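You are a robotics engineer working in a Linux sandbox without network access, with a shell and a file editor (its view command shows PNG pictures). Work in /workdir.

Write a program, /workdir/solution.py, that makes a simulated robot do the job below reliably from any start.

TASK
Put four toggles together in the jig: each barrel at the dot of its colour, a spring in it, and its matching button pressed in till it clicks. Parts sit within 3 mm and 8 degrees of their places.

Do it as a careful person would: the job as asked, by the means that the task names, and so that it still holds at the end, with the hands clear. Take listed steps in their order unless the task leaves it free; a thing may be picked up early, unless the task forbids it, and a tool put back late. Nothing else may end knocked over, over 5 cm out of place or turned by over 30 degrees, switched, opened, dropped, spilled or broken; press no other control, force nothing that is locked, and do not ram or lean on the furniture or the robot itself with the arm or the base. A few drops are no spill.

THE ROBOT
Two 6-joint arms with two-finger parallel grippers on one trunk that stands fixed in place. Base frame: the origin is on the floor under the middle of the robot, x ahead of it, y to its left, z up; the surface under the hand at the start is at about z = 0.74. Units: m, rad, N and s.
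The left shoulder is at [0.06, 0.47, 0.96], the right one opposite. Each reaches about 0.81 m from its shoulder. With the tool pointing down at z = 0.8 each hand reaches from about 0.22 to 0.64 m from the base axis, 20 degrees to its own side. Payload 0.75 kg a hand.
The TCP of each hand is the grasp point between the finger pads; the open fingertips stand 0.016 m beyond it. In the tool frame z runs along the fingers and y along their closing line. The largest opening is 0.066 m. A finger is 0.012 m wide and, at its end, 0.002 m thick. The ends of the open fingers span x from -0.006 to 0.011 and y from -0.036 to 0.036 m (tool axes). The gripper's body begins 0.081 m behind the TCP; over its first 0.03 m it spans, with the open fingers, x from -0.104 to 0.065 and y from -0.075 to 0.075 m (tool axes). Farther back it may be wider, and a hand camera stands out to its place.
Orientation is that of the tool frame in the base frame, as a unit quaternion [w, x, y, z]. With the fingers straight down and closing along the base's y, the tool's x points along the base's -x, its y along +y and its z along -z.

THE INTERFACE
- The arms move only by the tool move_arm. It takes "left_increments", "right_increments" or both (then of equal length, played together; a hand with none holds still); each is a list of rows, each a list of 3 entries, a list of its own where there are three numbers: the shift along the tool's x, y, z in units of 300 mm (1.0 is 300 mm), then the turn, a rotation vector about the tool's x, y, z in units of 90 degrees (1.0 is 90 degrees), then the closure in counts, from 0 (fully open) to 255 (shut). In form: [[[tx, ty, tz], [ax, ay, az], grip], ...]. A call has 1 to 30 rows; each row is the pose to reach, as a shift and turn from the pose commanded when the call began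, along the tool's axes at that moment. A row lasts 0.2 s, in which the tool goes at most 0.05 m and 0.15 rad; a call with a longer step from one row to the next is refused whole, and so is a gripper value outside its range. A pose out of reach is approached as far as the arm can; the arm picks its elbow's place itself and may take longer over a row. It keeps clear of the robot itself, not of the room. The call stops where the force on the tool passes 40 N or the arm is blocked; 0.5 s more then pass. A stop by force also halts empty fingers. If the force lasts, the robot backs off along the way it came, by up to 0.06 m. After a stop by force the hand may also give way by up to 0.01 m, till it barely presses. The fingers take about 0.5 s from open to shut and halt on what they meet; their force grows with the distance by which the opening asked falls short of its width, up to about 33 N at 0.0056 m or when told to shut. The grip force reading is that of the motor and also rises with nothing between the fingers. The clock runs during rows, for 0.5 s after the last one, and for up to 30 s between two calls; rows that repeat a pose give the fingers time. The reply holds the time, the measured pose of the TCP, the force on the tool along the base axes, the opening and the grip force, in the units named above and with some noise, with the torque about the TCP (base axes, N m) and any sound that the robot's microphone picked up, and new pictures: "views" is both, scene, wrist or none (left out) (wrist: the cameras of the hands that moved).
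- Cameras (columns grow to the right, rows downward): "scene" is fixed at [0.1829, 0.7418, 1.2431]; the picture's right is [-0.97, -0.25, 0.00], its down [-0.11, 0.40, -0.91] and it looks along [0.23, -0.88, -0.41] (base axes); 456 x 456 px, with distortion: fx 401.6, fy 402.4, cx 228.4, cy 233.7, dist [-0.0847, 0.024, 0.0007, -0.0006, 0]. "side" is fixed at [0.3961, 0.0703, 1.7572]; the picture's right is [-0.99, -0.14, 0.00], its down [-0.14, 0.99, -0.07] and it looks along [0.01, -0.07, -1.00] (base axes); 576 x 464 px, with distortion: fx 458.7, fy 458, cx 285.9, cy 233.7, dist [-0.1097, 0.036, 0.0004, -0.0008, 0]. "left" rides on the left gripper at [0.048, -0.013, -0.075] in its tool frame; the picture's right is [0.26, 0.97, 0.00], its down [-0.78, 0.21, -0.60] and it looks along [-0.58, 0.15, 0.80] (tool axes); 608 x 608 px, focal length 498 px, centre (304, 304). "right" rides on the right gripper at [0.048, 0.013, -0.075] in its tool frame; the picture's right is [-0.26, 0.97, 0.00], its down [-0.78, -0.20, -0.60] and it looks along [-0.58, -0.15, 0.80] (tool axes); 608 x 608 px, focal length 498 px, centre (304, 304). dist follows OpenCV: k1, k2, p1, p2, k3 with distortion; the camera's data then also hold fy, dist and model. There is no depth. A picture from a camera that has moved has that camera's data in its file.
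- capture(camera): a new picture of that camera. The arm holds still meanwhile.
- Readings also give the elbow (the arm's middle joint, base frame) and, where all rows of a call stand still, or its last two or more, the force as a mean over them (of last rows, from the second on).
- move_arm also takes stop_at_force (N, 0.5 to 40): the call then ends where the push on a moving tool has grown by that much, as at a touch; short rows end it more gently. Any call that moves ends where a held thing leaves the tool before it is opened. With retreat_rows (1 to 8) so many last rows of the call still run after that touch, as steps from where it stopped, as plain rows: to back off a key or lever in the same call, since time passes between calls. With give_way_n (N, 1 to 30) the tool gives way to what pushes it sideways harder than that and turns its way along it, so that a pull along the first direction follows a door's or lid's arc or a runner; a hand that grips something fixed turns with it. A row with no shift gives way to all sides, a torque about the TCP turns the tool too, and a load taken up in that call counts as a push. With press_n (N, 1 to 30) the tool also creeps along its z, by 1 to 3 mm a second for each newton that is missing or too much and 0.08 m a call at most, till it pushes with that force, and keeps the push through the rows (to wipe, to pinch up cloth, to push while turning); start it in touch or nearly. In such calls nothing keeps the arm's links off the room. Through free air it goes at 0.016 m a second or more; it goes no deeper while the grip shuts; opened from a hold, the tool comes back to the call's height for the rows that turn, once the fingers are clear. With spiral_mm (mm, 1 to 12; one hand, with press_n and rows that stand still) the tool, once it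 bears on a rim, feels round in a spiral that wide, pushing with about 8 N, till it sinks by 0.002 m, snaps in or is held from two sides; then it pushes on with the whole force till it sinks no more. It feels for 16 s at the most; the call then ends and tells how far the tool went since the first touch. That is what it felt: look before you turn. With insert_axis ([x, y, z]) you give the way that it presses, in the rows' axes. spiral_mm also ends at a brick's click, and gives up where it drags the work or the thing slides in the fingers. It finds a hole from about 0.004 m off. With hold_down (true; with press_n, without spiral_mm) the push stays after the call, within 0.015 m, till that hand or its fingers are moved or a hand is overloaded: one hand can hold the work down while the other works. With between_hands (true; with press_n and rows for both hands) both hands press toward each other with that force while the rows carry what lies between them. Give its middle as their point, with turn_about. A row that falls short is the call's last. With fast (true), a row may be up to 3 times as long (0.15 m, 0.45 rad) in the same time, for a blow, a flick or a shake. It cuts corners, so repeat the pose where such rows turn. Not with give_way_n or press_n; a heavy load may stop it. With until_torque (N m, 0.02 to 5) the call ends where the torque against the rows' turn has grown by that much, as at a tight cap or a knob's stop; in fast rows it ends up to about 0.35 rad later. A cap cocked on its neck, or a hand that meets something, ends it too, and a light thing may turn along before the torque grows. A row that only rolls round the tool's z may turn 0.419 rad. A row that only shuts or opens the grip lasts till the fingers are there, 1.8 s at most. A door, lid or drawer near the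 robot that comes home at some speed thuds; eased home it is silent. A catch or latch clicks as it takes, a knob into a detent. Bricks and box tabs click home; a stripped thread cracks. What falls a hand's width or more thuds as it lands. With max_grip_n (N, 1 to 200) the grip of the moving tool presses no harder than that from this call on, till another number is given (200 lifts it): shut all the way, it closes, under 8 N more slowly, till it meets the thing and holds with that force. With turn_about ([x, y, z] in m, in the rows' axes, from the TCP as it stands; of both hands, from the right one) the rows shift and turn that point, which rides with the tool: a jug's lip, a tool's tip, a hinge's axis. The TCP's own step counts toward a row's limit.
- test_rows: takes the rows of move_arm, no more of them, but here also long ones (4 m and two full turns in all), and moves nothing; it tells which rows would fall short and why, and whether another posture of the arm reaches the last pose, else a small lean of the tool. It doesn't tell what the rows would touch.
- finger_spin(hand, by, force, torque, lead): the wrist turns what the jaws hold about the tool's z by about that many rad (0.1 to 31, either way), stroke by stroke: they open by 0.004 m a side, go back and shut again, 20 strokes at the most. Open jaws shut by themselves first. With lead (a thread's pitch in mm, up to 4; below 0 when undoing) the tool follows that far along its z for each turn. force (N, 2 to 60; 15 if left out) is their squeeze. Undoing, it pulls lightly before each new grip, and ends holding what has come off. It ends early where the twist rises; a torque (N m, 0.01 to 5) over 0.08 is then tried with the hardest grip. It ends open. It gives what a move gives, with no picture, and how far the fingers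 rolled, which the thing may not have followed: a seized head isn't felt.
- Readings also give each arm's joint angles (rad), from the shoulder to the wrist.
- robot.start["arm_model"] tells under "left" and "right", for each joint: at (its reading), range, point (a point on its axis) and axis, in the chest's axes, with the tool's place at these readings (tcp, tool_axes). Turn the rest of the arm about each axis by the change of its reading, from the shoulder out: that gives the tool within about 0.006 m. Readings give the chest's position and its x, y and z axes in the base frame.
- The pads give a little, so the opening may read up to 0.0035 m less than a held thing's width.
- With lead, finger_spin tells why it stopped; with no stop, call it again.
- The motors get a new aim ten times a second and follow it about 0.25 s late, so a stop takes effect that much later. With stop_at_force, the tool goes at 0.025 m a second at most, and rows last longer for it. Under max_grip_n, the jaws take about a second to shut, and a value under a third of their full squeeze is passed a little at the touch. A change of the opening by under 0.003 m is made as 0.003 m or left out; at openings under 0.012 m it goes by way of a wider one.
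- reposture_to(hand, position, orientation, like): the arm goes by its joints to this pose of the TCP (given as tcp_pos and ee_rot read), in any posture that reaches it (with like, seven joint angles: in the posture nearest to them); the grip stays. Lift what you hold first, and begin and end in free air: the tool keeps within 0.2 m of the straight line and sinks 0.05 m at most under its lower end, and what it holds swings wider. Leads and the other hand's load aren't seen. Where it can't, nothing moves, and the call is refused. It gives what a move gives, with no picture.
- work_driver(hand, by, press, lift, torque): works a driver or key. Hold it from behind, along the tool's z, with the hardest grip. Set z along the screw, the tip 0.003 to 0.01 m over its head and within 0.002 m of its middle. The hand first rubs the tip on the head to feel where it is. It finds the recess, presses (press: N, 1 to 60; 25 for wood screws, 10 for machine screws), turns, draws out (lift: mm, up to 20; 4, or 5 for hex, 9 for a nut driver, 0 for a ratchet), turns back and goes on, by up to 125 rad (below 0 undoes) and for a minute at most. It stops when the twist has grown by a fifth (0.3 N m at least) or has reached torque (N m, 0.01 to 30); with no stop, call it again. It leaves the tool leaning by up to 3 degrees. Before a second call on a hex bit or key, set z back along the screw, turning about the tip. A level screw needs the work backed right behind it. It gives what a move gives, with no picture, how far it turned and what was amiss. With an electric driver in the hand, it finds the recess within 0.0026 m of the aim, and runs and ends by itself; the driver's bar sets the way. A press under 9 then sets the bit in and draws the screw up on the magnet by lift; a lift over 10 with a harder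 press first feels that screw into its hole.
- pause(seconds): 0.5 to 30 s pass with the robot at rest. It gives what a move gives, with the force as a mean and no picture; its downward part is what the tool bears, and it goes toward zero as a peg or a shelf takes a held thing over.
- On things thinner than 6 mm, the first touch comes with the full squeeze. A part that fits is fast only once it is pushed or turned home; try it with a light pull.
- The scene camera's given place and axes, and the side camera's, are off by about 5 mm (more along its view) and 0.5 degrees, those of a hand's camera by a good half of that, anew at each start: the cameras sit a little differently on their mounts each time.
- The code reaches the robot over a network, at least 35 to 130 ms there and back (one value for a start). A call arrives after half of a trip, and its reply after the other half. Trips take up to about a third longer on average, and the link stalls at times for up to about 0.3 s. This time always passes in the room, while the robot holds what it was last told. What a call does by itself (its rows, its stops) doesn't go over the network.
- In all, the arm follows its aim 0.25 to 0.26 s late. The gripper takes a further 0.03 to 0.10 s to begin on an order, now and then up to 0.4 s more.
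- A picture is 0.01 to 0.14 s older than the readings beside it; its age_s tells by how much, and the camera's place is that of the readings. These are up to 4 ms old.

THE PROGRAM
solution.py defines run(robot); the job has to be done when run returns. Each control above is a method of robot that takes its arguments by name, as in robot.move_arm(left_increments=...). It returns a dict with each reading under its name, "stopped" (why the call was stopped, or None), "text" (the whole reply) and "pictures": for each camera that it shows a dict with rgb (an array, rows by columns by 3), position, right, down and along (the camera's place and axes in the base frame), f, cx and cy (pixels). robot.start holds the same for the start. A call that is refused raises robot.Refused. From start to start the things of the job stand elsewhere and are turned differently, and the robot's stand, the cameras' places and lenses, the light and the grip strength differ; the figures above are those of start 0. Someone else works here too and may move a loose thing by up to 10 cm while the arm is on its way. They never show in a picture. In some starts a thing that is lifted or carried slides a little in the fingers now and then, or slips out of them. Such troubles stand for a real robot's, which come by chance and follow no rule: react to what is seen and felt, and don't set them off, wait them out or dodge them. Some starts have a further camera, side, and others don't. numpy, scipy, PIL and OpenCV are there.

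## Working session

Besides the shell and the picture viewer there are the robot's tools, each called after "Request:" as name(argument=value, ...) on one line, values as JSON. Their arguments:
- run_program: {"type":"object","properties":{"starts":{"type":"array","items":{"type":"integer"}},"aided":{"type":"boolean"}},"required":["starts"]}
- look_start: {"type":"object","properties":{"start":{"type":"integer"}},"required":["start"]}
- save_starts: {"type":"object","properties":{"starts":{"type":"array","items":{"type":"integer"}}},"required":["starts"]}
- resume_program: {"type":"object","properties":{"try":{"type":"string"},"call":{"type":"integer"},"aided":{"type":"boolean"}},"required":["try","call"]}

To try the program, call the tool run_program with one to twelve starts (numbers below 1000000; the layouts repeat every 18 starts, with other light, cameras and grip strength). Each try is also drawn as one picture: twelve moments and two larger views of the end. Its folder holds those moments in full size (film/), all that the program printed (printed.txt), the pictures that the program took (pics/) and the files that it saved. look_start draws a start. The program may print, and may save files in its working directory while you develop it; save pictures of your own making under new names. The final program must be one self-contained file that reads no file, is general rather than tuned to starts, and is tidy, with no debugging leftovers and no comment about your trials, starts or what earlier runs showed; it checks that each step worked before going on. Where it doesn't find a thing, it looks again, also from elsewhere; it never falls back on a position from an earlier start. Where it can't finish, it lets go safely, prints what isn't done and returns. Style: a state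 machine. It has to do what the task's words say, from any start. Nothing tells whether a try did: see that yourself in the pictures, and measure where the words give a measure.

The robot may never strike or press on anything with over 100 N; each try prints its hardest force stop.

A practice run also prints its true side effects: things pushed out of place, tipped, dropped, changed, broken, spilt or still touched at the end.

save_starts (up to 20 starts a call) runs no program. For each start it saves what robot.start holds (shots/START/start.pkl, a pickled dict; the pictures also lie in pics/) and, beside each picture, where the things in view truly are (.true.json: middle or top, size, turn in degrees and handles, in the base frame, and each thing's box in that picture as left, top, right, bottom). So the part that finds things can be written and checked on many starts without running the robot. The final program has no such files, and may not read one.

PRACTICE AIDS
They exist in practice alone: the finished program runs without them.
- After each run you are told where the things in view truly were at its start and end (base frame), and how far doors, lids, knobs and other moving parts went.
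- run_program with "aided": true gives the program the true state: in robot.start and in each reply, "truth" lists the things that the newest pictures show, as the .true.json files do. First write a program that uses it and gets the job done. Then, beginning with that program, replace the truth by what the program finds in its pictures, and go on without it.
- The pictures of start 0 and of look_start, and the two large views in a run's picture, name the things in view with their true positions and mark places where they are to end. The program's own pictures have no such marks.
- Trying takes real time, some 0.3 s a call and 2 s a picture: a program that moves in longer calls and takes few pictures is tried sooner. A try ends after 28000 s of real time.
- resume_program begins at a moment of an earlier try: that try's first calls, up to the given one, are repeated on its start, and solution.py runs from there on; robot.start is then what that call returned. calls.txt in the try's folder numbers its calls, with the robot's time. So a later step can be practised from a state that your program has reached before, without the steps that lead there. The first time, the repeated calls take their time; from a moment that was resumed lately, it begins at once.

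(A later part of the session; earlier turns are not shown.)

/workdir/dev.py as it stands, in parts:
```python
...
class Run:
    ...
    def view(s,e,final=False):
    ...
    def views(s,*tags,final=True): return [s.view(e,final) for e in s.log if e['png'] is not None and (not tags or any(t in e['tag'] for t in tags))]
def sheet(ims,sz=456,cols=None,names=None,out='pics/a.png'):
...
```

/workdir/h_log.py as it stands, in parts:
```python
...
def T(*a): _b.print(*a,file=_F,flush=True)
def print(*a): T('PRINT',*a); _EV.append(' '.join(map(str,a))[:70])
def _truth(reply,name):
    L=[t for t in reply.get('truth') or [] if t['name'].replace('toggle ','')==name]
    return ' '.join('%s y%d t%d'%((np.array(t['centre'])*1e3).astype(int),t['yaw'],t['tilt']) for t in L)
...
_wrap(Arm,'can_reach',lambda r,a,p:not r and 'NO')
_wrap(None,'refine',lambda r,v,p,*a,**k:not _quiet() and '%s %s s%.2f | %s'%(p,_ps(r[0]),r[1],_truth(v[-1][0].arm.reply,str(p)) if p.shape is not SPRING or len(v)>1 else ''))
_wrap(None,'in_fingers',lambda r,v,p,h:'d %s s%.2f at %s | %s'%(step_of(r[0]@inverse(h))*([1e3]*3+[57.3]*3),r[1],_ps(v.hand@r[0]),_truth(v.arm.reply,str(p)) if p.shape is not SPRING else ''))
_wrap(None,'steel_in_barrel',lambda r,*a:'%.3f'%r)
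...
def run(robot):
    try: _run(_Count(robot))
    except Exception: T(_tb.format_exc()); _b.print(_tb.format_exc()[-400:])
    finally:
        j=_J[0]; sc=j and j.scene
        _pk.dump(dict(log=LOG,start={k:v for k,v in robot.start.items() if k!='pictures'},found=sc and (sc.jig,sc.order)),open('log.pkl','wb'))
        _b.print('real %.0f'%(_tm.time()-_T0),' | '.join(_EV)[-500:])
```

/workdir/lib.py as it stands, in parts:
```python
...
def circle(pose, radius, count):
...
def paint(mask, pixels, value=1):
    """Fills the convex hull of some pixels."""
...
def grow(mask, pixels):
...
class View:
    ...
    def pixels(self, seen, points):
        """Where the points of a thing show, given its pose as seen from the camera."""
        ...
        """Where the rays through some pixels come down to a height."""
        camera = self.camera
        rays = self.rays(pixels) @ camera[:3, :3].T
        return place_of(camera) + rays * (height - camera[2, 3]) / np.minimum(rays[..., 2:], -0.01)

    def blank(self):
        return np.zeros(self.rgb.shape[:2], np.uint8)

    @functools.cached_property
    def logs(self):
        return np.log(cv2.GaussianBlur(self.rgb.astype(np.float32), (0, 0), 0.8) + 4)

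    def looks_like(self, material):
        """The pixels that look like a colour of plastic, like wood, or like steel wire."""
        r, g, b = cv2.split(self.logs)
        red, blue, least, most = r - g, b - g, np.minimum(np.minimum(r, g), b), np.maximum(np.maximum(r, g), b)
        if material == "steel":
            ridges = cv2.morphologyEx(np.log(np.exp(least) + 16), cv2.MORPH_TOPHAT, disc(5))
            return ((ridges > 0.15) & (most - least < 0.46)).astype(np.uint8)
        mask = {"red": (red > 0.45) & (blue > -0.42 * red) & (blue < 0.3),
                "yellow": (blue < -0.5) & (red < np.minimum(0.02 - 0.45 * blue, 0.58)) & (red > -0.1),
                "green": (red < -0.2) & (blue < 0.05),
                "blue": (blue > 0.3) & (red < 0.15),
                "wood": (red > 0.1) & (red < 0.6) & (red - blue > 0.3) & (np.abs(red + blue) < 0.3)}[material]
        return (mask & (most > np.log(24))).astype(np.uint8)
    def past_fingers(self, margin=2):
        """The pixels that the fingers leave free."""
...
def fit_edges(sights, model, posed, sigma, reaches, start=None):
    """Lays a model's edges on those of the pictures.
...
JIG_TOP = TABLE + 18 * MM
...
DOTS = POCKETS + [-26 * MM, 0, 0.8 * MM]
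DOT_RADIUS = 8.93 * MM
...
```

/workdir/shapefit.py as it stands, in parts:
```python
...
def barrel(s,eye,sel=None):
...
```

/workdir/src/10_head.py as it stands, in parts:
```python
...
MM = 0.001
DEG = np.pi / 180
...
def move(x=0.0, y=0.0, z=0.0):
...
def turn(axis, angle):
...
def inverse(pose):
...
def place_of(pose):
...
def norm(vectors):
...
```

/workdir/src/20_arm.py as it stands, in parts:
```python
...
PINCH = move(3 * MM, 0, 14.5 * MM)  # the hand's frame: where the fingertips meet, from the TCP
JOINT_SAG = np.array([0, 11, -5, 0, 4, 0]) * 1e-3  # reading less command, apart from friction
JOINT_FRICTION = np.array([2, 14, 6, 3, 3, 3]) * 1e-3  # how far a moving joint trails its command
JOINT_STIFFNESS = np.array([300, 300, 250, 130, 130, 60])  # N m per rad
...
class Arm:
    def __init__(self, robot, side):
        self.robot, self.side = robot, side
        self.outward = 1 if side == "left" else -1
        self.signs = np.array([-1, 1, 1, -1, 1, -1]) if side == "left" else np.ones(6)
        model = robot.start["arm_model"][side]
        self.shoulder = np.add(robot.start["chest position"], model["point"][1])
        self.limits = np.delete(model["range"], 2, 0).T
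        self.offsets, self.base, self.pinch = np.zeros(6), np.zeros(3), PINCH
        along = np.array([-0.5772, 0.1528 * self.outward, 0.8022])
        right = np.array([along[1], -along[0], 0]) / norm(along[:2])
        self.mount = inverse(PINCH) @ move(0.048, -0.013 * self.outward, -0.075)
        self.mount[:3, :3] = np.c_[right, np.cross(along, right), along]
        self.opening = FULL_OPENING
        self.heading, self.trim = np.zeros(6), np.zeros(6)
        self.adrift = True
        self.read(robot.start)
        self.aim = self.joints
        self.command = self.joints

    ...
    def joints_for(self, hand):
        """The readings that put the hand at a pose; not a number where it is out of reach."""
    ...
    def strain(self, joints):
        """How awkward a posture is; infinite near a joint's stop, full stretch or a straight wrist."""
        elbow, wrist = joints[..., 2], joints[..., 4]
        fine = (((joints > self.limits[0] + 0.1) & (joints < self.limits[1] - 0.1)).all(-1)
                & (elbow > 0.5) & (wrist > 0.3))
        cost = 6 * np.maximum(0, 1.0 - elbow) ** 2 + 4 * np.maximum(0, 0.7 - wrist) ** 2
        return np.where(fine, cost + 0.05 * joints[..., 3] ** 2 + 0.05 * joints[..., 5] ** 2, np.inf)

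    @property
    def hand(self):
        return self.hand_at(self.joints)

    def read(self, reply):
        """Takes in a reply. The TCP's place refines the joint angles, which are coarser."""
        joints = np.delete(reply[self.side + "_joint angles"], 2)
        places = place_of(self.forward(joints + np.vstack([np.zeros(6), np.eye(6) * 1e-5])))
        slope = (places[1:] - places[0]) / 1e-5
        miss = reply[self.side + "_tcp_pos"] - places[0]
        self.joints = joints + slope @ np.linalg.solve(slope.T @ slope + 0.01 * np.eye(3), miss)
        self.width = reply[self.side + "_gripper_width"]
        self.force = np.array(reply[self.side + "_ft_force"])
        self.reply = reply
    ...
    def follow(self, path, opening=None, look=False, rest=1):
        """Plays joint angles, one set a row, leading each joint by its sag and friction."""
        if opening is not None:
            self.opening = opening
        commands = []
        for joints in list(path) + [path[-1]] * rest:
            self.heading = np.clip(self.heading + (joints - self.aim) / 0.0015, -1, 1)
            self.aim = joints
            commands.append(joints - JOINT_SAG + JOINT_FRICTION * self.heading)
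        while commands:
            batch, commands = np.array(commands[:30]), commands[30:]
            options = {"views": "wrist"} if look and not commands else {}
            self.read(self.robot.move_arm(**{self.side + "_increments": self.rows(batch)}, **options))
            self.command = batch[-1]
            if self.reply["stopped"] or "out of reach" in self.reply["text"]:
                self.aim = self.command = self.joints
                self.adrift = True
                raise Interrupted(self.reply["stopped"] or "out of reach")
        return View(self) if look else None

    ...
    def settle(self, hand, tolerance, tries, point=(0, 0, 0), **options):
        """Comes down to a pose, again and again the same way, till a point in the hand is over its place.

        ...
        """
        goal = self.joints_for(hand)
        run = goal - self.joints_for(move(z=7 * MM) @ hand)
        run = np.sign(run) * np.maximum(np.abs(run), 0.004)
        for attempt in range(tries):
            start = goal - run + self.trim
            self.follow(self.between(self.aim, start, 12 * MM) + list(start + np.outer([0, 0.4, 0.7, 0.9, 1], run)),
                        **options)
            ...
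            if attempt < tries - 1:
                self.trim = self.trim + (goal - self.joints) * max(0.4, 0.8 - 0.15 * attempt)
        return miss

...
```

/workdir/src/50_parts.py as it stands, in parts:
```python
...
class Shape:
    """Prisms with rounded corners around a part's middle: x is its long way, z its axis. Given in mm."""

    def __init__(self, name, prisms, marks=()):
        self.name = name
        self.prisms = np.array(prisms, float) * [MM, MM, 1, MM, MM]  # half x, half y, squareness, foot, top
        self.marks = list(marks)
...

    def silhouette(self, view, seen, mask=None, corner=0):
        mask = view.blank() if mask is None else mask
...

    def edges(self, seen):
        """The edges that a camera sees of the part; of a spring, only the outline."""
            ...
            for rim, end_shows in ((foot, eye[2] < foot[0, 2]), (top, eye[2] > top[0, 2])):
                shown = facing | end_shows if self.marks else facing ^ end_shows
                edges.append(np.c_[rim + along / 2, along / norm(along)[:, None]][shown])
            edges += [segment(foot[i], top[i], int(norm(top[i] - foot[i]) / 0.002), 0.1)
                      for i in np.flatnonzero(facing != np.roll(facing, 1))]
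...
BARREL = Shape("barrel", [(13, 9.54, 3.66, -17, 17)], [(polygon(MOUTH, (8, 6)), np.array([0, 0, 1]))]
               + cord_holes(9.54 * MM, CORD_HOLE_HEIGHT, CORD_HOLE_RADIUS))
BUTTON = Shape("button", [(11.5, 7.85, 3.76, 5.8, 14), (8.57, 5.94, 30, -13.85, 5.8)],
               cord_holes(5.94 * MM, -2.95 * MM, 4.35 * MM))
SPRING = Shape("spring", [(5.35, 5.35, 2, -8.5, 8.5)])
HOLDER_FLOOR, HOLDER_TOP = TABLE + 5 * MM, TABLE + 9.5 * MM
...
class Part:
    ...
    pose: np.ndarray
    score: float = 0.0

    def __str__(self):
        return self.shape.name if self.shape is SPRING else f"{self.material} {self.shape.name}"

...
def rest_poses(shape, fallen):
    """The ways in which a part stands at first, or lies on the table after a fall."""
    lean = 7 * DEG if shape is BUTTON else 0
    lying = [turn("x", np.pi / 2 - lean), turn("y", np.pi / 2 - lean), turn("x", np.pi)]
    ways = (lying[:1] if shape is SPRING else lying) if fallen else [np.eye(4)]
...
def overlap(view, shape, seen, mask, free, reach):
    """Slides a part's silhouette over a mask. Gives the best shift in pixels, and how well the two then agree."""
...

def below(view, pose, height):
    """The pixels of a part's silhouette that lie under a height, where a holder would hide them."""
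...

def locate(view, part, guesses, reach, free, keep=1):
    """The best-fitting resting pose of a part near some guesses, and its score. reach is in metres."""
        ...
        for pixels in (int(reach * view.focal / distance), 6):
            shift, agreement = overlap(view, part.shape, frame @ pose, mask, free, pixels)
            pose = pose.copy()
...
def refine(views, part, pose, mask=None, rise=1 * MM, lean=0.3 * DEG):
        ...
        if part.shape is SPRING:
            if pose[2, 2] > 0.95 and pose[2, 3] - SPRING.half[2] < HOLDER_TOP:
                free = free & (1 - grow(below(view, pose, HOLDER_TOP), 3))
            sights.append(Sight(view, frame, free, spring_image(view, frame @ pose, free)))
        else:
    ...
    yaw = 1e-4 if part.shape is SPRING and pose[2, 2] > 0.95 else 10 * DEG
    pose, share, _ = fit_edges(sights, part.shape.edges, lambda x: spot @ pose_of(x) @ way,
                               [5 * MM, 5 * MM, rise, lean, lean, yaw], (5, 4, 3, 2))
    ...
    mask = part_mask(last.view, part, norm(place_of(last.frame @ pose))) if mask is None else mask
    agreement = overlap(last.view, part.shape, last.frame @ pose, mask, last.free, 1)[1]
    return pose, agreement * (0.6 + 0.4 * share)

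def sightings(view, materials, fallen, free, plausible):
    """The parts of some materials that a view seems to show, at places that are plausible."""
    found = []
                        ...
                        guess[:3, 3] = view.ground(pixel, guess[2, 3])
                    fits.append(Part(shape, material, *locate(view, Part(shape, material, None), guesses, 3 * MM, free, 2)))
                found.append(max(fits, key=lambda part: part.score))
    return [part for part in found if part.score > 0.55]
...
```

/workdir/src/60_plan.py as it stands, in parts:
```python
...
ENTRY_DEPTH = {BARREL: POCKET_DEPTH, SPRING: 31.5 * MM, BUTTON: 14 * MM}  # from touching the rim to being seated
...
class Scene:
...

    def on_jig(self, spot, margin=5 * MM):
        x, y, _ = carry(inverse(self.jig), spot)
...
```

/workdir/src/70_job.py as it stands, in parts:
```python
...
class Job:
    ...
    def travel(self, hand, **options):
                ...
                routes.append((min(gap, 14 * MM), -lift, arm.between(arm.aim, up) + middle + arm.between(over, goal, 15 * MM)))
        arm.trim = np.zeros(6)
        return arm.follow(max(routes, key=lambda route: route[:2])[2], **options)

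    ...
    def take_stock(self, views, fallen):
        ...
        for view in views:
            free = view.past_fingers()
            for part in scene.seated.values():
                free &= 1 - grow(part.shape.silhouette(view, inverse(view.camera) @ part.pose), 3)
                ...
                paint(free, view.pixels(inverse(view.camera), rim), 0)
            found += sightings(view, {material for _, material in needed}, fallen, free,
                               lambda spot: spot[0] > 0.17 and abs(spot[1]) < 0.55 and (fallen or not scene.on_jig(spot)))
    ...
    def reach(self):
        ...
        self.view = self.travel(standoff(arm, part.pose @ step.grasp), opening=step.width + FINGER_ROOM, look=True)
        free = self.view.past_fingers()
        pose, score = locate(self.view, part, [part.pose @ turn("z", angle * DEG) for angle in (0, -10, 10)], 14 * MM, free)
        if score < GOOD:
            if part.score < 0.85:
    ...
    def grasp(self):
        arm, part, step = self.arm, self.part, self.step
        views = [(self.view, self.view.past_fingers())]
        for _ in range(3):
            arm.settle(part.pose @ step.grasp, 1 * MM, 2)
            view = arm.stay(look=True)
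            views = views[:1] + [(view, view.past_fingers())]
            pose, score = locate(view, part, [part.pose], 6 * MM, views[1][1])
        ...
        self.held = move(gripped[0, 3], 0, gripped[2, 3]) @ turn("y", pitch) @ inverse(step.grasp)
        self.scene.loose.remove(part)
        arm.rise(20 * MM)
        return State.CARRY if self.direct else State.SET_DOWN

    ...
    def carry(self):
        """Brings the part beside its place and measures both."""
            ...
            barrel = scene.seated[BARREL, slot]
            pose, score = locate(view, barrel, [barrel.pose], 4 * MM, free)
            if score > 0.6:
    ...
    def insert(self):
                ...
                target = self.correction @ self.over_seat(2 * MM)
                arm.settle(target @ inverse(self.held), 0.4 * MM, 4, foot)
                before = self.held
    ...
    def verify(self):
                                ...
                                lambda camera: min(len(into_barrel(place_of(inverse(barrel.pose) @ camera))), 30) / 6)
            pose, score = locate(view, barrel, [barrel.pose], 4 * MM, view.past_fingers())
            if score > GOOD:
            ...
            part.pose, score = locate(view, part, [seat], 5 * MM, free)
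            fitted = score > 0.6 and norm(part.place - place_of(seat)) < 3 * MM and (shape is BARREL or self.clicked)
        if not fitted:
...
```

```bash
cd /workdir && cat > t27.py <<'E'
from dev import *
r=Run('009_start7')
import matplotlib
E
python3 -c "import matplotlib" 2>&1; cat > t27.py <<'E'
from dev import *
r=Run('009_start7')
L=[e for e in r.log]
for side in('left','right'):
  for tags in (('find_jig','survey'),('grasp',),('insert',),('reach','carry','verify')):
    E=[e for e in L if e['side']==side and e['tag'].split(':')[-1] in tags]
    if not E: continue
    d=np.array([e['joints']-e['command'] for e in E])*1e3; h=np.array([e['heading'] for e in E])
    print(side,tags,len(E))
    for j in range(6):
        print('  j',j,' '.join('h%+d n%3d %6.1f sd %4.1f |'%(s,(h[:,j]*s>.9).sum(),np.median(d[h[:,j]*s>.9,j]) if (h[:,j]*s>.9).any() else 0,np.std(d[h[:,j]*s>.9,j]) if (h[:,j]*s>.9).any() else 0) for s in(-1,1)))
E
python3 t27.py
```

```text
Traceback (most recent call last):
  File "<string>", line 1, in <module>
    import matplotlib
ModuleNotFoundError: No module named 'matplotlib'
left ('find_jig', 'survey') 130
  j 0 h-1 n 38    2.3 sd  2.8 | h+1 n 92   -1.1 sd  2.0 |
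  j 1 h-1 n 41   29.2 sd  9.8 | h+1 n 89    7.1 sd  3.8 |
  j 2 h-1 n 80   12.3 sd  6.5 | h+1 n 50    0.9 sd  3.8 |
  j 3 h-1 n 50    0.8 sd  3.7 | h+1 n 61   -5.4 sd  3.2 |
  j 4 h-1 n 77    4.9 sd  4.8 | h+1 n 51   -1.9 sd  4.1 |
  j 5 h-1 n 46    4.7 sd  3.3 | h+1 n 84   -2.0 sd  4.2 |
right ('find_jig', 'survey') 137
  j 0 h-1 n 53    5.1 sd  3.1 | h+1 n 84    1.7 sd  2.8 |
  j 1 h-1 n 46   18.2 sd  3.2 | h+1 n 91    6.7 sd  4.3 |
  j 2 h-1 n 90   11.6 sd  5.2 | h+1 n 47   -0.0 sd  3.2 |
  j 3 h-1 n 72   -2.9 sd  2.6 | h+1 n 39   -4.0 sd  4.3 |
  j 4 h-1 n 44    1.7 sd  3.1 | h+1 n 82   -2.5 sd  3.8 |
  j 5 h-1 n 36    6.2 sd  4.2 | h+1 n101    1.3 sd  4.2 |
right ('grasp',) 60
  j 0 h-1 n 15    0.2 sd  1.1 | h+1 n 20   -1.4 sd  1.2 |
  j 1 h-1 n  7   41.9 sd  6.8 | h+1 n 53   10.0 sd  3.6 |
  j 2 h-1 n  7    1.3 sd  8.8 | h+1 n 53   -4.2 sd  5.7 |
  j 3 h-1 n 50    1.7 sd  3.6 | h+1 n  8   -2.2 sd  5.4 |
  j 4 h-1 n 53    4.1 sd  3.9 | h+1 n  7    5.4 sd  4.3 |
  j 5 h-1 n  8    3.0 sd  6.3 | h+1 n 50   -2.2 sd  3.2 |
right ('insert',) 72
  j 0 h-1 n  9    1.1 sd  1.3 | h+1 n 26   -1.9 sd  1.3 |
  j 1 h-1 n  0    0.0 sd  0.0 | h+1 n 72    9.9 sd  5.0 |
  j 2 h-1 n  1    2.1 sd  0.0 | h+1 n 64   -7.4 sd  5.1 |
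  j 3 h-1 n 52    0.3 sd  2.5 | h+1 n 17   -8.3 sd  2.7 |
  j 4 h-1 n 72    6.2 sd  4.2 | h+1 n  0    0.0 sd  0.0 |
  j 5 h-1 n 16    3.7 sd  2.0 | h+1 n 52   -1.6 sd  3.4 |
right ('reach', 'carry', 'verify') 54
  j 0 h-1 n 18    1.0 sd  1.9 | h+1 n 31   -1.6 sd  2.1 |
  j 1 h-1 n 17   39.2 sd  4.1 | h+1 n 34    9.7 sd  6.1 |
  j 2 h-1 n 22    5.1 sd  7.0 | h+1 n 29   -8.1 sd  3.9 |
  j 3 h-1 n 35    2.9 sd  3.1 | h+1 n 14   -1.2 sd  4.4 |
  j 4 h-1 n 31    6.0 sd  3.5 | h+1 n 19    1.6 sd  4.4 |
  j 5 h-1 n 15    1.5 sd  5.1 | h+1 n 37   -3.0 sd  3.3 |
```

```bash
cd /workdir
python3 - <<'E'
import re
def sub(f,a,b,n=1):
    s=open(f).read(); assert a in s,(f,a); open(f,'w').write(s.replace(a,b) if n==0 else s.replace(a,b,n))
A='src/20_arm.py'
sub(A,"[0, 11, -5, 0, 4, 0]","[0, 25, -2, 0, 4, 0]")
sub(A,"[2, 14, 6, 3, 3, 3]","[1.5, 15, 5, 3, 2, 3]")
sub(A,"self.heading, self.trim = np.zeros(6), np.zeros(6)","self.heading, self.trim, self.sag = np.zeros(6), np.zeros(6), JOINT_SAG")
sub(A,"joints - JOINT_SAG +","joints - self.sag +")
sub(A,'''        goal = self.joints_for(hand)
        run = goal - self.joints_for(move(z=7 * MM) @ hand)
        run = np.sign(run) * np.maximum(np.abs(run), 0.004)
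        for attempt in range(tries):
            start = goal - run + self.trim
''','''        run = self.joints_for(hand) - self.joints_for(move(z=7 * MM) @ hand)
        run = np.sign(run) * np.maximum(np.abs(run), 0.004)
        for attempt in range(0 if self.trim.any() else -1, tries):
            goal = self.joints_for(move(z=5 * MM if attempt < 0 else 0) @ hand)
            start = goal - run + self.trim
''')
sub(A,"(goal - self.joints) * max(0.4, 0.8 - 0.15 * attempt)","(goal - self.joints) * max(0.4, 0.65 - 0.15 * attempt)")
P='src/50_parts.py'
sub(P,'''    def __init__(self, name, prisms, marks=()):
        self.name = name
''','''    def __init__(self, name, prisms, marks=(), cut=False):
        self.name, self.cut = name, cut
''')
sub(P,'''    def silhouette(self, view''','''    @functools.cache
    def without_foot(self, depth):
        """What shows of the shape when it stands that deep in a hole."""
        prisms, level = self.prisms / [MM, MM, 1, MM, MM], depth - self.half[2]
        prisms[:, 3] = np.maximum(prisms[:, 3], level / MM)
        marks = [(mark[mark[:, 2] > level + MM], face) for mark, face in self.marks]
        return Shape(self.name, prisms, [mark for mark in marks if len(mark[0])], True)

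    def silhouette(self, view''')
sub(P,'''                shown = facing | end_shows if self.marks else facing ^ end_shows
                edges.append(np.c_[rim + along / 2, along / norm(along)[:, None]][shown])
''','''                shown = facing ^ end_shows if self.name == "spring" else facing | end_shows
                if not (self.cut and rim[0, 2] == self.prisms[:, 3].min()):
                    edges.append(np.c_[rim + along / 2, along / norm(along)[:, None]][shown])
''')
sub(P,'''    score: float = 0.0

''','''    score: float = 0.0
    sunk: float = 0.0  # how deep its foot stands in a hole

''')
sub(P,'''    @property
    def upright(self):''','''    @property
    def shown(self):
        return self.shape.without_foot(self.sunk) if self.sunk else self.shape

    @property
    def upright(self):''')
s=open(P).read()
s=s[:s.index('def below(')]+s[s.index('def locate('):]
open(P,'w').write(s)
sub(P,"overlap(view, part.shape, frame @ pose","overlap(view, part.shown, frame @ pose")
sub(P,'''            if pose[2, 2] > 0.95 and pose[2, 3] - SPRING.half[2] < HOLDER_TOP:
                free = free & (1 - grow(below(view, pose, HOLDER_TOP), 3))
''','')
sub(P,"fit_edges(sights, part.shape.edges","fit_edges(sights, part.shown.edges")
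sub(P,"overlap(last.view, part.shape,","overlap(last.view, part.shown,")
sub(P,'''                    fits.append(Part(shape, material, *locate(view, Part(shape, material, None), guesses, 3 * MM, free, 2)))
''','''                    part = Part(shape, material, None, sunk=0 if fallen or shape is BARREL else HOLDER_TOP - HOLDER_FLOOR)
                    part.pose, part.score = locate(view, part, guesses, 3 * MM, free, 2)
                    fits.append(part)
''')
sub(P,'''lean = 7 * DEG if shape is BUTTON else 0
    lying = [turn("x", np.pi / 2 - lean), turn("y", np.pi / 2 - lean), turn("x", np.pi)]''','''lean = 7 * DEG if shape is BUTTON else 0
    lying = [turn("x", np.pi / 2 - lean), turn("y", np.pi / 2 - lean)]''')
N='src/60_plan.py'
sub(N,'''    def on_jig(self''','''    def free_in(self, view, part=None):
        """The pixels in which neither the fingers, the dots nor other known parts hide a part or look like it."""
        frame, hidden = inverse(view.camera), view.blank()
        for dot in DOTS:
            paint(hidden, view.pixels(frame @ self.jig, circle(move(*dot), DOT_RADIUS + MM, 16)[:, :3]))
        if part:
            hidden &= 1 - part.shown.silhouette(view, frame @ part.pose)
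        for other in list(self.seated.values()) + (self.loose if part else []):
            depth = (frame @ other.pose)[2, 3]
            if other is not part and depth > 0.03 and (
                    not part or other.material == part.material or depth < (frame @ part.pose)[2, 3]):
                if other.shape is not SPRING or other in self.loose:
                    other.shown.silhouette(view, frame @ other.pose, hidden)
        return view.past_fingers() & (1 - grow(hidden, 3))

    def on_jig(self''')
J='src/70_job.py'
sub(J,"        arm.trim = np.zeros(6)\n","        arm.sag, arm.trim = arm.sag - 0.25 * arm.trim, np.zeros(6)\n")
s=open(J).read()
a=s.index("            free = view.past_fingers()\n            for part in scene.seated"); b=s.index("            found += sightings")
s=s[:a]+s[b:]
open(J,'w').write(s)
sub(J,"fallen, free,\n","fallen, scene.free_in(view),\n")
sub(J,'''        free = self.view.past_fingers()
        pose, score = locate(self.view, part, [part.pose @ turn("z", angle * DEG) for angle in (0, -10, 10)], 14 * MM, free)
''','''        angles = (0,) if part.shape is SPRING and part.upright else (0, -10, 10)
        guesses = [move(*part.place) @ turn("z", angle * DEG) @ move(*-part.place) @ part.pose for angle in angles]
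        pose, score = locate(self.view, part, guesses, 14 * MM, self.scene.free_in(self.view, part))
''')
sub(J,"views = [(self.view, self.view.past_fingers())]","views = [(self.view, self.scene.free_in(self.view, part))]")
sub(J,"[(view, view.past_fingers())]","[(view, self.scene.free_in(view, part))]")
sub(J,"arm.settle(part.pose @ step.grasp, 1 * MM, 2)","arm.settle(part.pose @ step.grasp, 1 * MM, 3)")
sub(J,"        self.scene.loose.remove(part)\n","        self.scene.loose.remove(part)\n        part.sunk = 0\n")
sub(J,"locate(view, barrel, [barrel.pose], 4 * MM, free)","locate(view, barrel, [barrel.pose], 3 * MM, free & scene.free_in(view, barrel))")
sub(J,"locate(view, barrel, [barrel.pose], 4 * MM, view.past_fingers())","locate(view, barrel, [barrel.pose], 3 * MM, scene.free_in(view, barrel))")
s=open(J).read()
a=s.index("            free = view.past_fingers()\n            if shape is BUTTON"); b=s.index("            fitted = score > 0.6")
s=s[:a]+'''            part.pose, part.sunk = seat, ENTRY_DEPTH[shape] - 0.5 * MM
            free = scene.free_in(view, part) | (view.past_fingers() & part.shown.silhouette(view, inverse(view.camera) @ seat))
            part.pose, score = locate(view, part, [seat], 4 * MM, free)
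'''+s[b:]
open(J,'w').write(s)
sub(J,"0.4 * MM, 4, foot","0.5 * MM, 6, foot")
H='h_log.py'
s=open(H).read()
a=s.index("def _truth"); b=s.index("def _ps")
s=s[:a]+'''_W=[None]
def _world():
    j=_J[0]; L=[t for t in j.arms[0].robot.start.get('truth') or [] if t['name']=='oval cord lock']
    return j.scene.jig@move(-(.038+L[0]['centre'][0]),-(.272+L[0]['centre'][1]),-JIG_TOP) if L else np.eye(4)
def _truth(reply,name,P=None):
    L=[t for t in reply.get('truth') or [] if t['name'].replace('toggle ','')==name]
    if not L or P is None: return '-'
    W=_world(); t=min(L,key=lambda t:norm(carry(W,t['centre'])-place_of(P)))
    return 'err %s dy%.0f tt%d'%(((place_of(P)-carry(W,t['centre']))*1e3).round(1),0 if name=='spring' else ((np.arctan2(P[1,0],P[0,0])-np.arctan2(W[1,0],W[0,0]))/DEG-t['yaw']+90)%180-90,t['tilt'])
'''+s[b:]
s=s.replace("_truth(v[-1][0].arm.reply,str(p)) if p.shape is not SPRING or len(v)>1 else ''","_truth(v[-1][0].arm.reply,str(p),r[0])").replace("_truth(v.arm.reply,str(p)) if p.shape is not SPRING else ''","_truth(v.arm.reply,str(p),v.hand@r[0])")
s=s.replace("        r=f(j)\n","        if _tm.time()-_T0>_LIMIT or sum('survey' in e for e in _EV)>_SURVEYS: raise SystemError('limit')\n        r=f(j)\n").replace("LOG=[];","_LIMIT=600; _SURVEYS=2\nLOG=[];")
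s=s.replace("except Exception: T(_tb","except SystemError: _EV.append('LIMIT')\n    except Exception: T(_tb")
open(H,'w').write(s)
E
python3 build.py h_log.py; python3 -c "
from dev import *
r=Run('009_start7'); print(r.start['truth'][0]); print([t['name'] for t in r.start['truth']])"
```

```text
1514 lines
{'name': 'red toggle barrel', 'centre': [0.384, -0.049, 0.757], 'size': [0.026, 0.019, 0.034], 'yaw': 94.0, 'tilt': 0, 'foot_top_z': [0.74, 0.774]}
['red toggle barrel', 'toggle spring', 'yellow toggle barrel', 'toggle spring', 'green toggle barrel', 'toggle spring', 'blue toggle barrel', 'toggle spring', 'red toggle button', 'yellow toggle button', 'green toggle button', 'blue toggle button', 'button holder', 'strap buckle', 'oval cord lock', 'half-round ring']
```

Request:
run_program(starts=[7,8], aided=true)

```text
start 7: the program ran to its end; ended at 634 s after 333 calls; force stops 0; side effects: none; picture: runs/010_start7/film.png
truly, at the start (base frame, m): red toggle barrel middle [0.384, -0.049, 0.757], turned 94.0 degrees; toggle spring middle [0.4, -0.112, 0.753], turned -96.0 degrees; yellow toggle barrel middle [0.416, 0.031, 0.757], turned -56.0 degrees; toggle spring middle [0.397, -0.148, 0.753], turned -96.0 degrees; green toggle barrel middle [0.462, 0.01, 0.757], turned -100.0 degrees; toggle spring middle [0.393, -0.184, 0.753], turned -96.0 degrees; blue toggle barrel middle [0.319, -0.093, 0.757], turned 58.0 degrees; toggle spring middle [0.389, -0.219, 0.753], turned -96.0 degrees; red toggle button middle [0.369, -0.337, 0.759], turned -89.0 degrees; yellow toggle button middle [0.415, -0.288, 0.759], turned -89.0 degrees; green toggle button middle [0.368, -0.289, 0.759], turned -89.0 degrees; blue toggle button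 middle [0.417, -0.336, 0.759], turned -89.0 degrees; button holder middle [0.392, -0.313, 0.745], turned -89.0 degrees; strap buckle middle [0.36, -0.432, 0.746], turned -82.0 degrees; oval cord lock middle [0.5, -0.432, 0.746], turned -160.0 degrees; half-round ring middle [0.43, -0.488, 0.745], turned -105.0 degrees
truly, at the end (base frame, m): red toggle barrel middle [0.538, -0.082, 0.765], turned 90.0 degrees; toggle spring middle [0.538, -0.238, 0.759], turned -30.0 degrees; yellow toggle barrel middle [0.538, -0.134, 0.765], turned -90.0 degrees; toggle spring middle [0.538, -0.081, 0.759], turned -106.0 degrees; green toggle barrel middle [0.538, -0.187, 0.765], turned -90.0 degrees; toggle spring middle [0.538, -0.133, 0.759], turned -103.0 degrees; blue toggle barrel middle [0.537, -0.238, 0.765], turned 90.0 degrees; toggle spring middle [0.538, -0.187, 0.759], turned -103.0 degrees; red toggle button middle [0.369, -0.337, 0.759], turned -89.0 degrees; yellow toggle button middle [0.415, -0.288, 0.759], turned -89.0 degrees; green toggle button middle [0.368, -0.289, 0.759], turned -89.0 degrees; blue toggle button middle [0.417, -0.336, 0.759], turned -89.0 degrees; oval cord lock middle [0.5, -0.432, 0.746], turned -160.0 degrees; half-round ring middle [0.43, -0.488, 0.745], turned -105.0 degrees; strap slider middle [0.57, -0.488, 0.745], turned -10.0 degrees; button holder middle [0.392, -0.313, 0.745], turned -89.0 degrees
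real 343 ba0:survey | sp0:survey | bu0:survey | LIMIT

start 8: the program ran to its end; ended at 475 s after 244 calls; force stops 0; side effects: none; picture: runs/010_start8/film.png
truly, at the start (base frame, m): red toggle barrel middle [0.482, 0.031, 0.757], turned 3.0 degrees; toggle spring middle [0.432, -0.027, 0.753], turned -80.0 degrees; yellow toggle barrel middle [0.426, 0.067, 0.757], turned -7.0 degrees; toggle spring middle [0.438, -0.062, 0.753], turned -80.0 degrees; green toggle barrel middle [0.369, -0.076, 0.757], turned -117.0 degrees; toggle spring middle [0.444, -0.098, 0.753], turned -80.0 degrees; blue toggle barrel middle [0.332, 0.038, 0.757], turned -63.0 degrees; toggle spring middle [0.45, -0.133, 0.753], turned -80.0 degrees; red toggle button middle [0.402, -0.287, 0.759], turned -118.0 degrees; yellow toggle button middle [0.467, -0.267, 0.759], turned -118.0 degrees; green toggle button middle [0.424, -0.244, 0.759], turned -118.0 degrees; blue toggle button middle [0.444, -0.309, 0.759], turned -118.0 degrees; button holder middle [0.434, -0.277, 0.745], turned -118.0 degrees; spring holder middle [0.441, -0.08, 0.744], turned -80.0 degrees; strap buckle middle [0.36, -0.382, 0.746], turned -82.0 degrees; oval cord lock middle [0.5, -0.382, 0.746], turned -160.0 degrees
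truly, at the end (base frame, m): red toggle barrel middle [0.538, -0.032, 0.765], turned -91.0 degrees; toggle spring middle [0.432, -0.027, 0.753], turned -80.0 degrees; yellow toggle barrel middle [0.537, -0.085, 0.765], turned -90.0 degrees; toggle spring middle [0.438, -0.062, 0.753], turned -80.0 degrees; green toggle barrel middle [0.537, -0.137, 0.765], turned -90.0 degrees; toggle spring middle [0.444, -0.098, 0.753], turned -80.0 degrees; blue toggle barrel middle [0.538, -0.189, 0.765], turned -90.0 degrees; toggle spring middle [0.45, -0.133, 0.753], turned -80.0 degrees; red toggle button middle [0.402, -0.287, 0.759], turned -118.0 degrees; yellow toggle button middle [0.467, -0.267, 0.759], turned -118.0 degrees; green toggle button middle [0.424, -0.244, 0.759], turned -118.0 degrees; blue toggle button middle [0.444, -0.309, 0.759], turned -118.0 degrees; spring holder middle [0.441, -0.08, 0.744], turned -80.0 degrees; button holder middle [0.434, -0.277, 0.745], turned -118.0 degrees; strap buckle middle [0.36, -0.382, 0.746], turned -82.0 degrees; folded green shorts middle [0.547, 0.513, 0.763], turned -89.0 degrees
real 256 ba3:survey | sp0:survey | sp0:survey | LIMIT
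```

```bash
cd /workdir; cut -c1-150 runs/010_start7/trace.txt | grep -v -e lower -e " call "| sed -n '1,400p' | awk 'NR<40 || /sp0/ || NR>105' | head -130
```

```text
    calibrate left n7 0.41 off [ 0.91  0.35  0.32  0.76 -1.55  0.46] base [ 4.83 24.04  4.19]
    calibrate right n7 0.61 off [-1.92  0.3  -0.35  2.96  2.69 -1.56] base [-8.71 -3.32  1.3 ]
    take_stock yellow button [ 401 -294] 0.97; blue barrel [309 -96] 0.95; red barrel [375 -58] 0.95; green barrel [455  -1] 0.93; spring [ 376 -226] 
    find_card 0.150 jig [ 527.1 -170.   758. ] y-1.2 t0.0
== red barrel slot 0 right cost 0.2 yaw 3>-1 tilt 20>20 w26 
    take_stock blue barrel [309 -97] 0.95; red barrel [365  -1] 0.93; green barrel [455   0] 0.93; yellow button [ 401 -294] 0.90; yellow barrel [408 
== red barrel slot 0 right cost 0.2 yaw 6>-1 tilt 20>20 w26 
    refine red barrel [367.5  -0.4 754. ] y-87.7 t0.2 s0.93 | err [ 2.  -0.8 -3. ] dy-1 tt0
    settle [ 0.15 -0.97 -1.01] trim [ 1.38  0.59 -9.23  2.2   7.01 -3.54]
    refine red barrel [366.8  -0.7 755.2] y-87.7 t0.2 s0.91 | err [ 1.4 -1.1 -1.8] dy-1 tt0
    refine red barrel [366.6  -0.6 755.3] y-87.5 t0.3 s0.83 | err [ 1.1 -1.  -1.7] dy-0 tt0
    settle [-0.07  0.89  1.78] trim [-0.67  1.36 -8.89  0.12  5.35 -1.94]
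    refine red barrel [367.   -0.5 755.2] y-87.7 t0.2 s0.91 | err [ 1.5 -0.9 -1.8] dy-1 tt0
    refine red barrel [366.9  -0.5 755.2] y-87.5 t0.3 s0.85 | err [ 1.4 -0.8 -1.8] dy-0 tt0
    settle [-0.71  0.5   0.67] trim [-0.67  1.36 -8.89  0.12  5.35 -1.94]
    refine red barrel [367.   -0.5 755. ] y-87.9 t0.3 s0.91 | err [ 1.5 -0.8 -2. ] dy-1 tt0
    refine red barrel [366.9  -0.5 755. ] y-87.6 t0.3 s0.88 | err [ 1.4 -0.8 -2. ] dy-0 tt0
    in_fingers d [-0.89 -0.22 -0.41 -0.29  0.77  0.04] s0.78 at [ 510.1 -114.9  803.8] y-91.4 t1.0 | err [ 1.9 -0.3 -1.2] dy-0 tt0
    correction [ 0.31 -0.18 -0.08]
    settle [-2.16 -3.08 -2.07] trim [-0.96  0.72 -8.87  0.02  2.26 -2.25]
    in_fingers d [ 0.34  0.09 -0.46 -0.05 -0.53  0.23] s0.79 at [526.6 -95.  775.2] y-91.3 t0.2 | err [ 0.9 -1.1 -1.8] dy-0 tt0
    settle [0.39 0.74 1.79] trim [ 1.53  1.28 -9.77 -1.91  3.89 -0.76]
    in_fingers d [-0.09 -0.02  0.09  0.04  0.76 -0.1 ] s0.77 at [529.2 -91.6 777.8] y-91.0 t0.7 | err [ 1.5 -0.7 -1.2] dy0 tt0
    refine red barrel [529.5 -92.3 762.9] y88.8 t0.1 s0.90 | err [ 1.8 -0.4 -2.1] dy-0 tt0
== yellow barrel slot 1 right cost 0.1 yaw 33>-1 tilt 20>20 w26 
    refine yellow barrel [410.2  24.  754.2] y-56.4 t0.3 s0.87 | err [ 1.2  0.6 -2.8] dy1 tt0
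    settle [-0.33 -0.39 -1.31] trim [ 1.06  0.73 -5.81 -0.62  1.2   2.53]
    refine yellow barrel [410.4  23.5 754.6] y-57.8 t0.3 s0.88 | err [ 1.4  0.  -2.4] dy-1 tt0
    refine yellow barrel [410.5  23.5 754.5] y-58.0 t0.5 s0.84 | err [ 1.5  0.1 -2.5] dy-1 tt0
    in_fingers d [ 0.14 -0.2  -0.49  0.49  0.02  0.96] s0.81 at [ 508.6 -165.7  807.3] y-92.3 t0.2 | err [ 1.4 -0.1 -1.7] dy-0 tt0
    correction [ 0.16 -0.16  0.35]
    settle [0.67 0.93 0.01] trim [-2.12 -1.43 -0.8   0.97 -2.16 -2.82]
    in_fingers d [ 0.31  0.03 -0.28 -0.13  0.54 -0.09] s0.88 at [ 527.6 -143.4  777. ] y-90.8 t0.3 | err [ 1.  -0.4 -1. ] dy-1 tt0
    refine yellow barrel [ 529.3 -144.2  763. ] y88.5 t0.3 s0.91 | err [ 1.7 -0.2 -2. ] dy-0 tt0
== green barrel slot 2 right cost 0.7 yaw -7>-1 tilt 25>25 w26 
    refine green barrel [456.2   0.  754. ] y-100.8 t0.1 s0.95 | err [ 1.6 -1.5 -3. ] dy0 tt0
    settle [-1.99 -0.32 -0.41] trim [-0.24 -6.35  2.98 -1.97 -4.17 -0.87]
    refine green barrel [455.2   0.1 755.3] y-100.7 t0.2 s0.90 | err [ 0.7 -1.4 -1.7] dy0 tt0
    refine green barrel [455.1   0.2 755.3] y-100.7 t0.2 s0.83 | err [ 0.6 -1.3 -1.7] dy0 tt0
    steel_in_barrel 0.307
== spring slot 3 right cost 0.2 yaw 45>89 tilt 10>10 w11 
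    refine spring [ 392.6 -118.3  750.5] y45.0 t0.4 s0.73 | err [ 1.6  0.9 -2.5] dy0 tt0
    settle [0.59 0.38 0.22] trim [-0.05  0.46 -1.31  0.25 -0.33 -2.43]
    refine spring [ 394.1 -117.3  749. ] y45.0 t0.7 s0.83 | err [ 3.   1.9 -4. ] dy0 tt0
    refine spring [ 393.9 -117.5  749.3] y45.0 t1.0 s0.81 | err [ 2.8  1.7 -3.7] dy0 tt0
    in_fingers d [ 0.05  0.02 -1.66  0.2   1.13 -0.03] s0.50 at [ 498.9 -264.3  825.8] y88.7 t1.1 | err [ 0.8  4.1 -3.2] dy0 tt1
    refine blue barrel [ 525.5 -246.3  763.5] y89.3 t0.1 s0.90 | err [ 1.   1.7 -1.5] dy0 tt0
    settle [ 0.23 -0.04  1.09] trim [-1.39 -0.94 -2.79 -1.25  1.17  0.52]
    in_fingers d [ 0.18 -0.26 -0.17 -0.01  0.08  0.  ] s0.53 at [ 526.  -246.5  792.1] y89.5 t0.2 | err [ 0.5  3.4 -2.9] dy0 tt0
    refine blue barrel [ 525.3 -247.5  764.6] y89.4 t0.2 s0.85 | err [ 0.7  0.4 -0.4] dy1 tt0
    steel_in_barrel 0.413
== red button slot 0 right cost 0.3 yaw -74>-1 tilt 20>20 w23 
    refine red button [ 481.8 -426.   759.3] y-166.9 t0.3 s0.52 | err [127.3 -82.4   0.3] dy-77 tt0
```

```bash
cd /workdir && grep -A6 -m3 "== spring" runs/010_start8/trace.txt | cut -c1-250; grep -B6 "ba3:survey" runs/010_start8/trace.txt | cut -c1-150;  grep -B8 "sp0:survey" runs/010_start7/trace.txt | cut -c1-150; cat > t28.py <<'E'
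from dev import *
ims=[];names=[]
for n,tags in (('010_start8',('ba3:verify','sp0:reach','sp0:grasp')),('010_start7',('sp0:reach','sp3:grasp','sp3:insert'))):
    for v in Run(n).views(*tags): ims.append(v.rgb); names.append(v.tag)
sheet(ims[:10],366,names=names)
E
python3 t28.py
```

```text
== spring slot 0 right cost 0.5 yaw 75>66 tilt 25>25 w11 
sp0:reach call 224 real 223
sp0:survey call 225 real 225
    take_stock yellow button [ 533 -225] 0.94; red button [ 469 -251] 0.88; green button [ 488 -206] 0.81; spring [472  11] 0.79; spring [481 -22] 0.79; spring [502 -93] 0.77; blue button [ 514 -269] 0.76; spring [ 583 -177] 0.67 L
== spring slot 0 right cost 0.6 yaw 90>66 tilt 25>25 w11 
sp0:reach call 242 real 252
    refine spring [471.4  11.3 753.2] y90.0 t0.1 s0.68 | err [-0.7 -0.6  0.2] dy0 tt0
sp0:survey call 244 real 256
    lower F0 miss [ 0.17  0.28 -1.34] force [-4.  -2.   0.9] w 25.0
    lower F0 miss [ 0.03  0.24 -0.64] force [-2.8 -2.5  1.3] w 25.0
    lower F0 miss [1.38 0.46 0.96] force [-0.7 -0.5  1.4] w 25.0
    lower F2 miss [ 0.96 -0.87 -1.28] force [1.2 0.3 7. ] w 25.0
ba3:verify call 179 real 172
    refine blue barrel [ 596.5 -137.3  763.8] y95.8 t0.1 s0.88 | err [ 2.8  1.4 -1.2] dy0 tt0
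ba3:survey call 183 real 175
ba3:verify call 187 real 193
    refine blue barrel [ 526.1 -248.1  764. ] y88.8 t0.1 s0.90 | err [ 1.6 -0.2 -1. ] dy-0 tt0
== spring slot 0 right cost 0.3 yaw 105>89 tilt 20>20 w11 
sp0:reach call 193 real 196
    refine spring [ 385.7 -150.8  749.9] y105.0 t0.4 s0.75 | err [-0.7  4.3 -3.1] dy0 tt0
sp0:grasp call 194 real 198
    settle [-0.08 -0.33 -0.08] trim [-2.    1.87 -1.4   2.99 -0.99 -0.9 ]
    refine spring [ 385.2 -148.8  748.6] y105.0 t0.5 s0.69 | err [-1.1  6.3 -4.4] dy0 tt0
sp0:survey call 199 real 202
```

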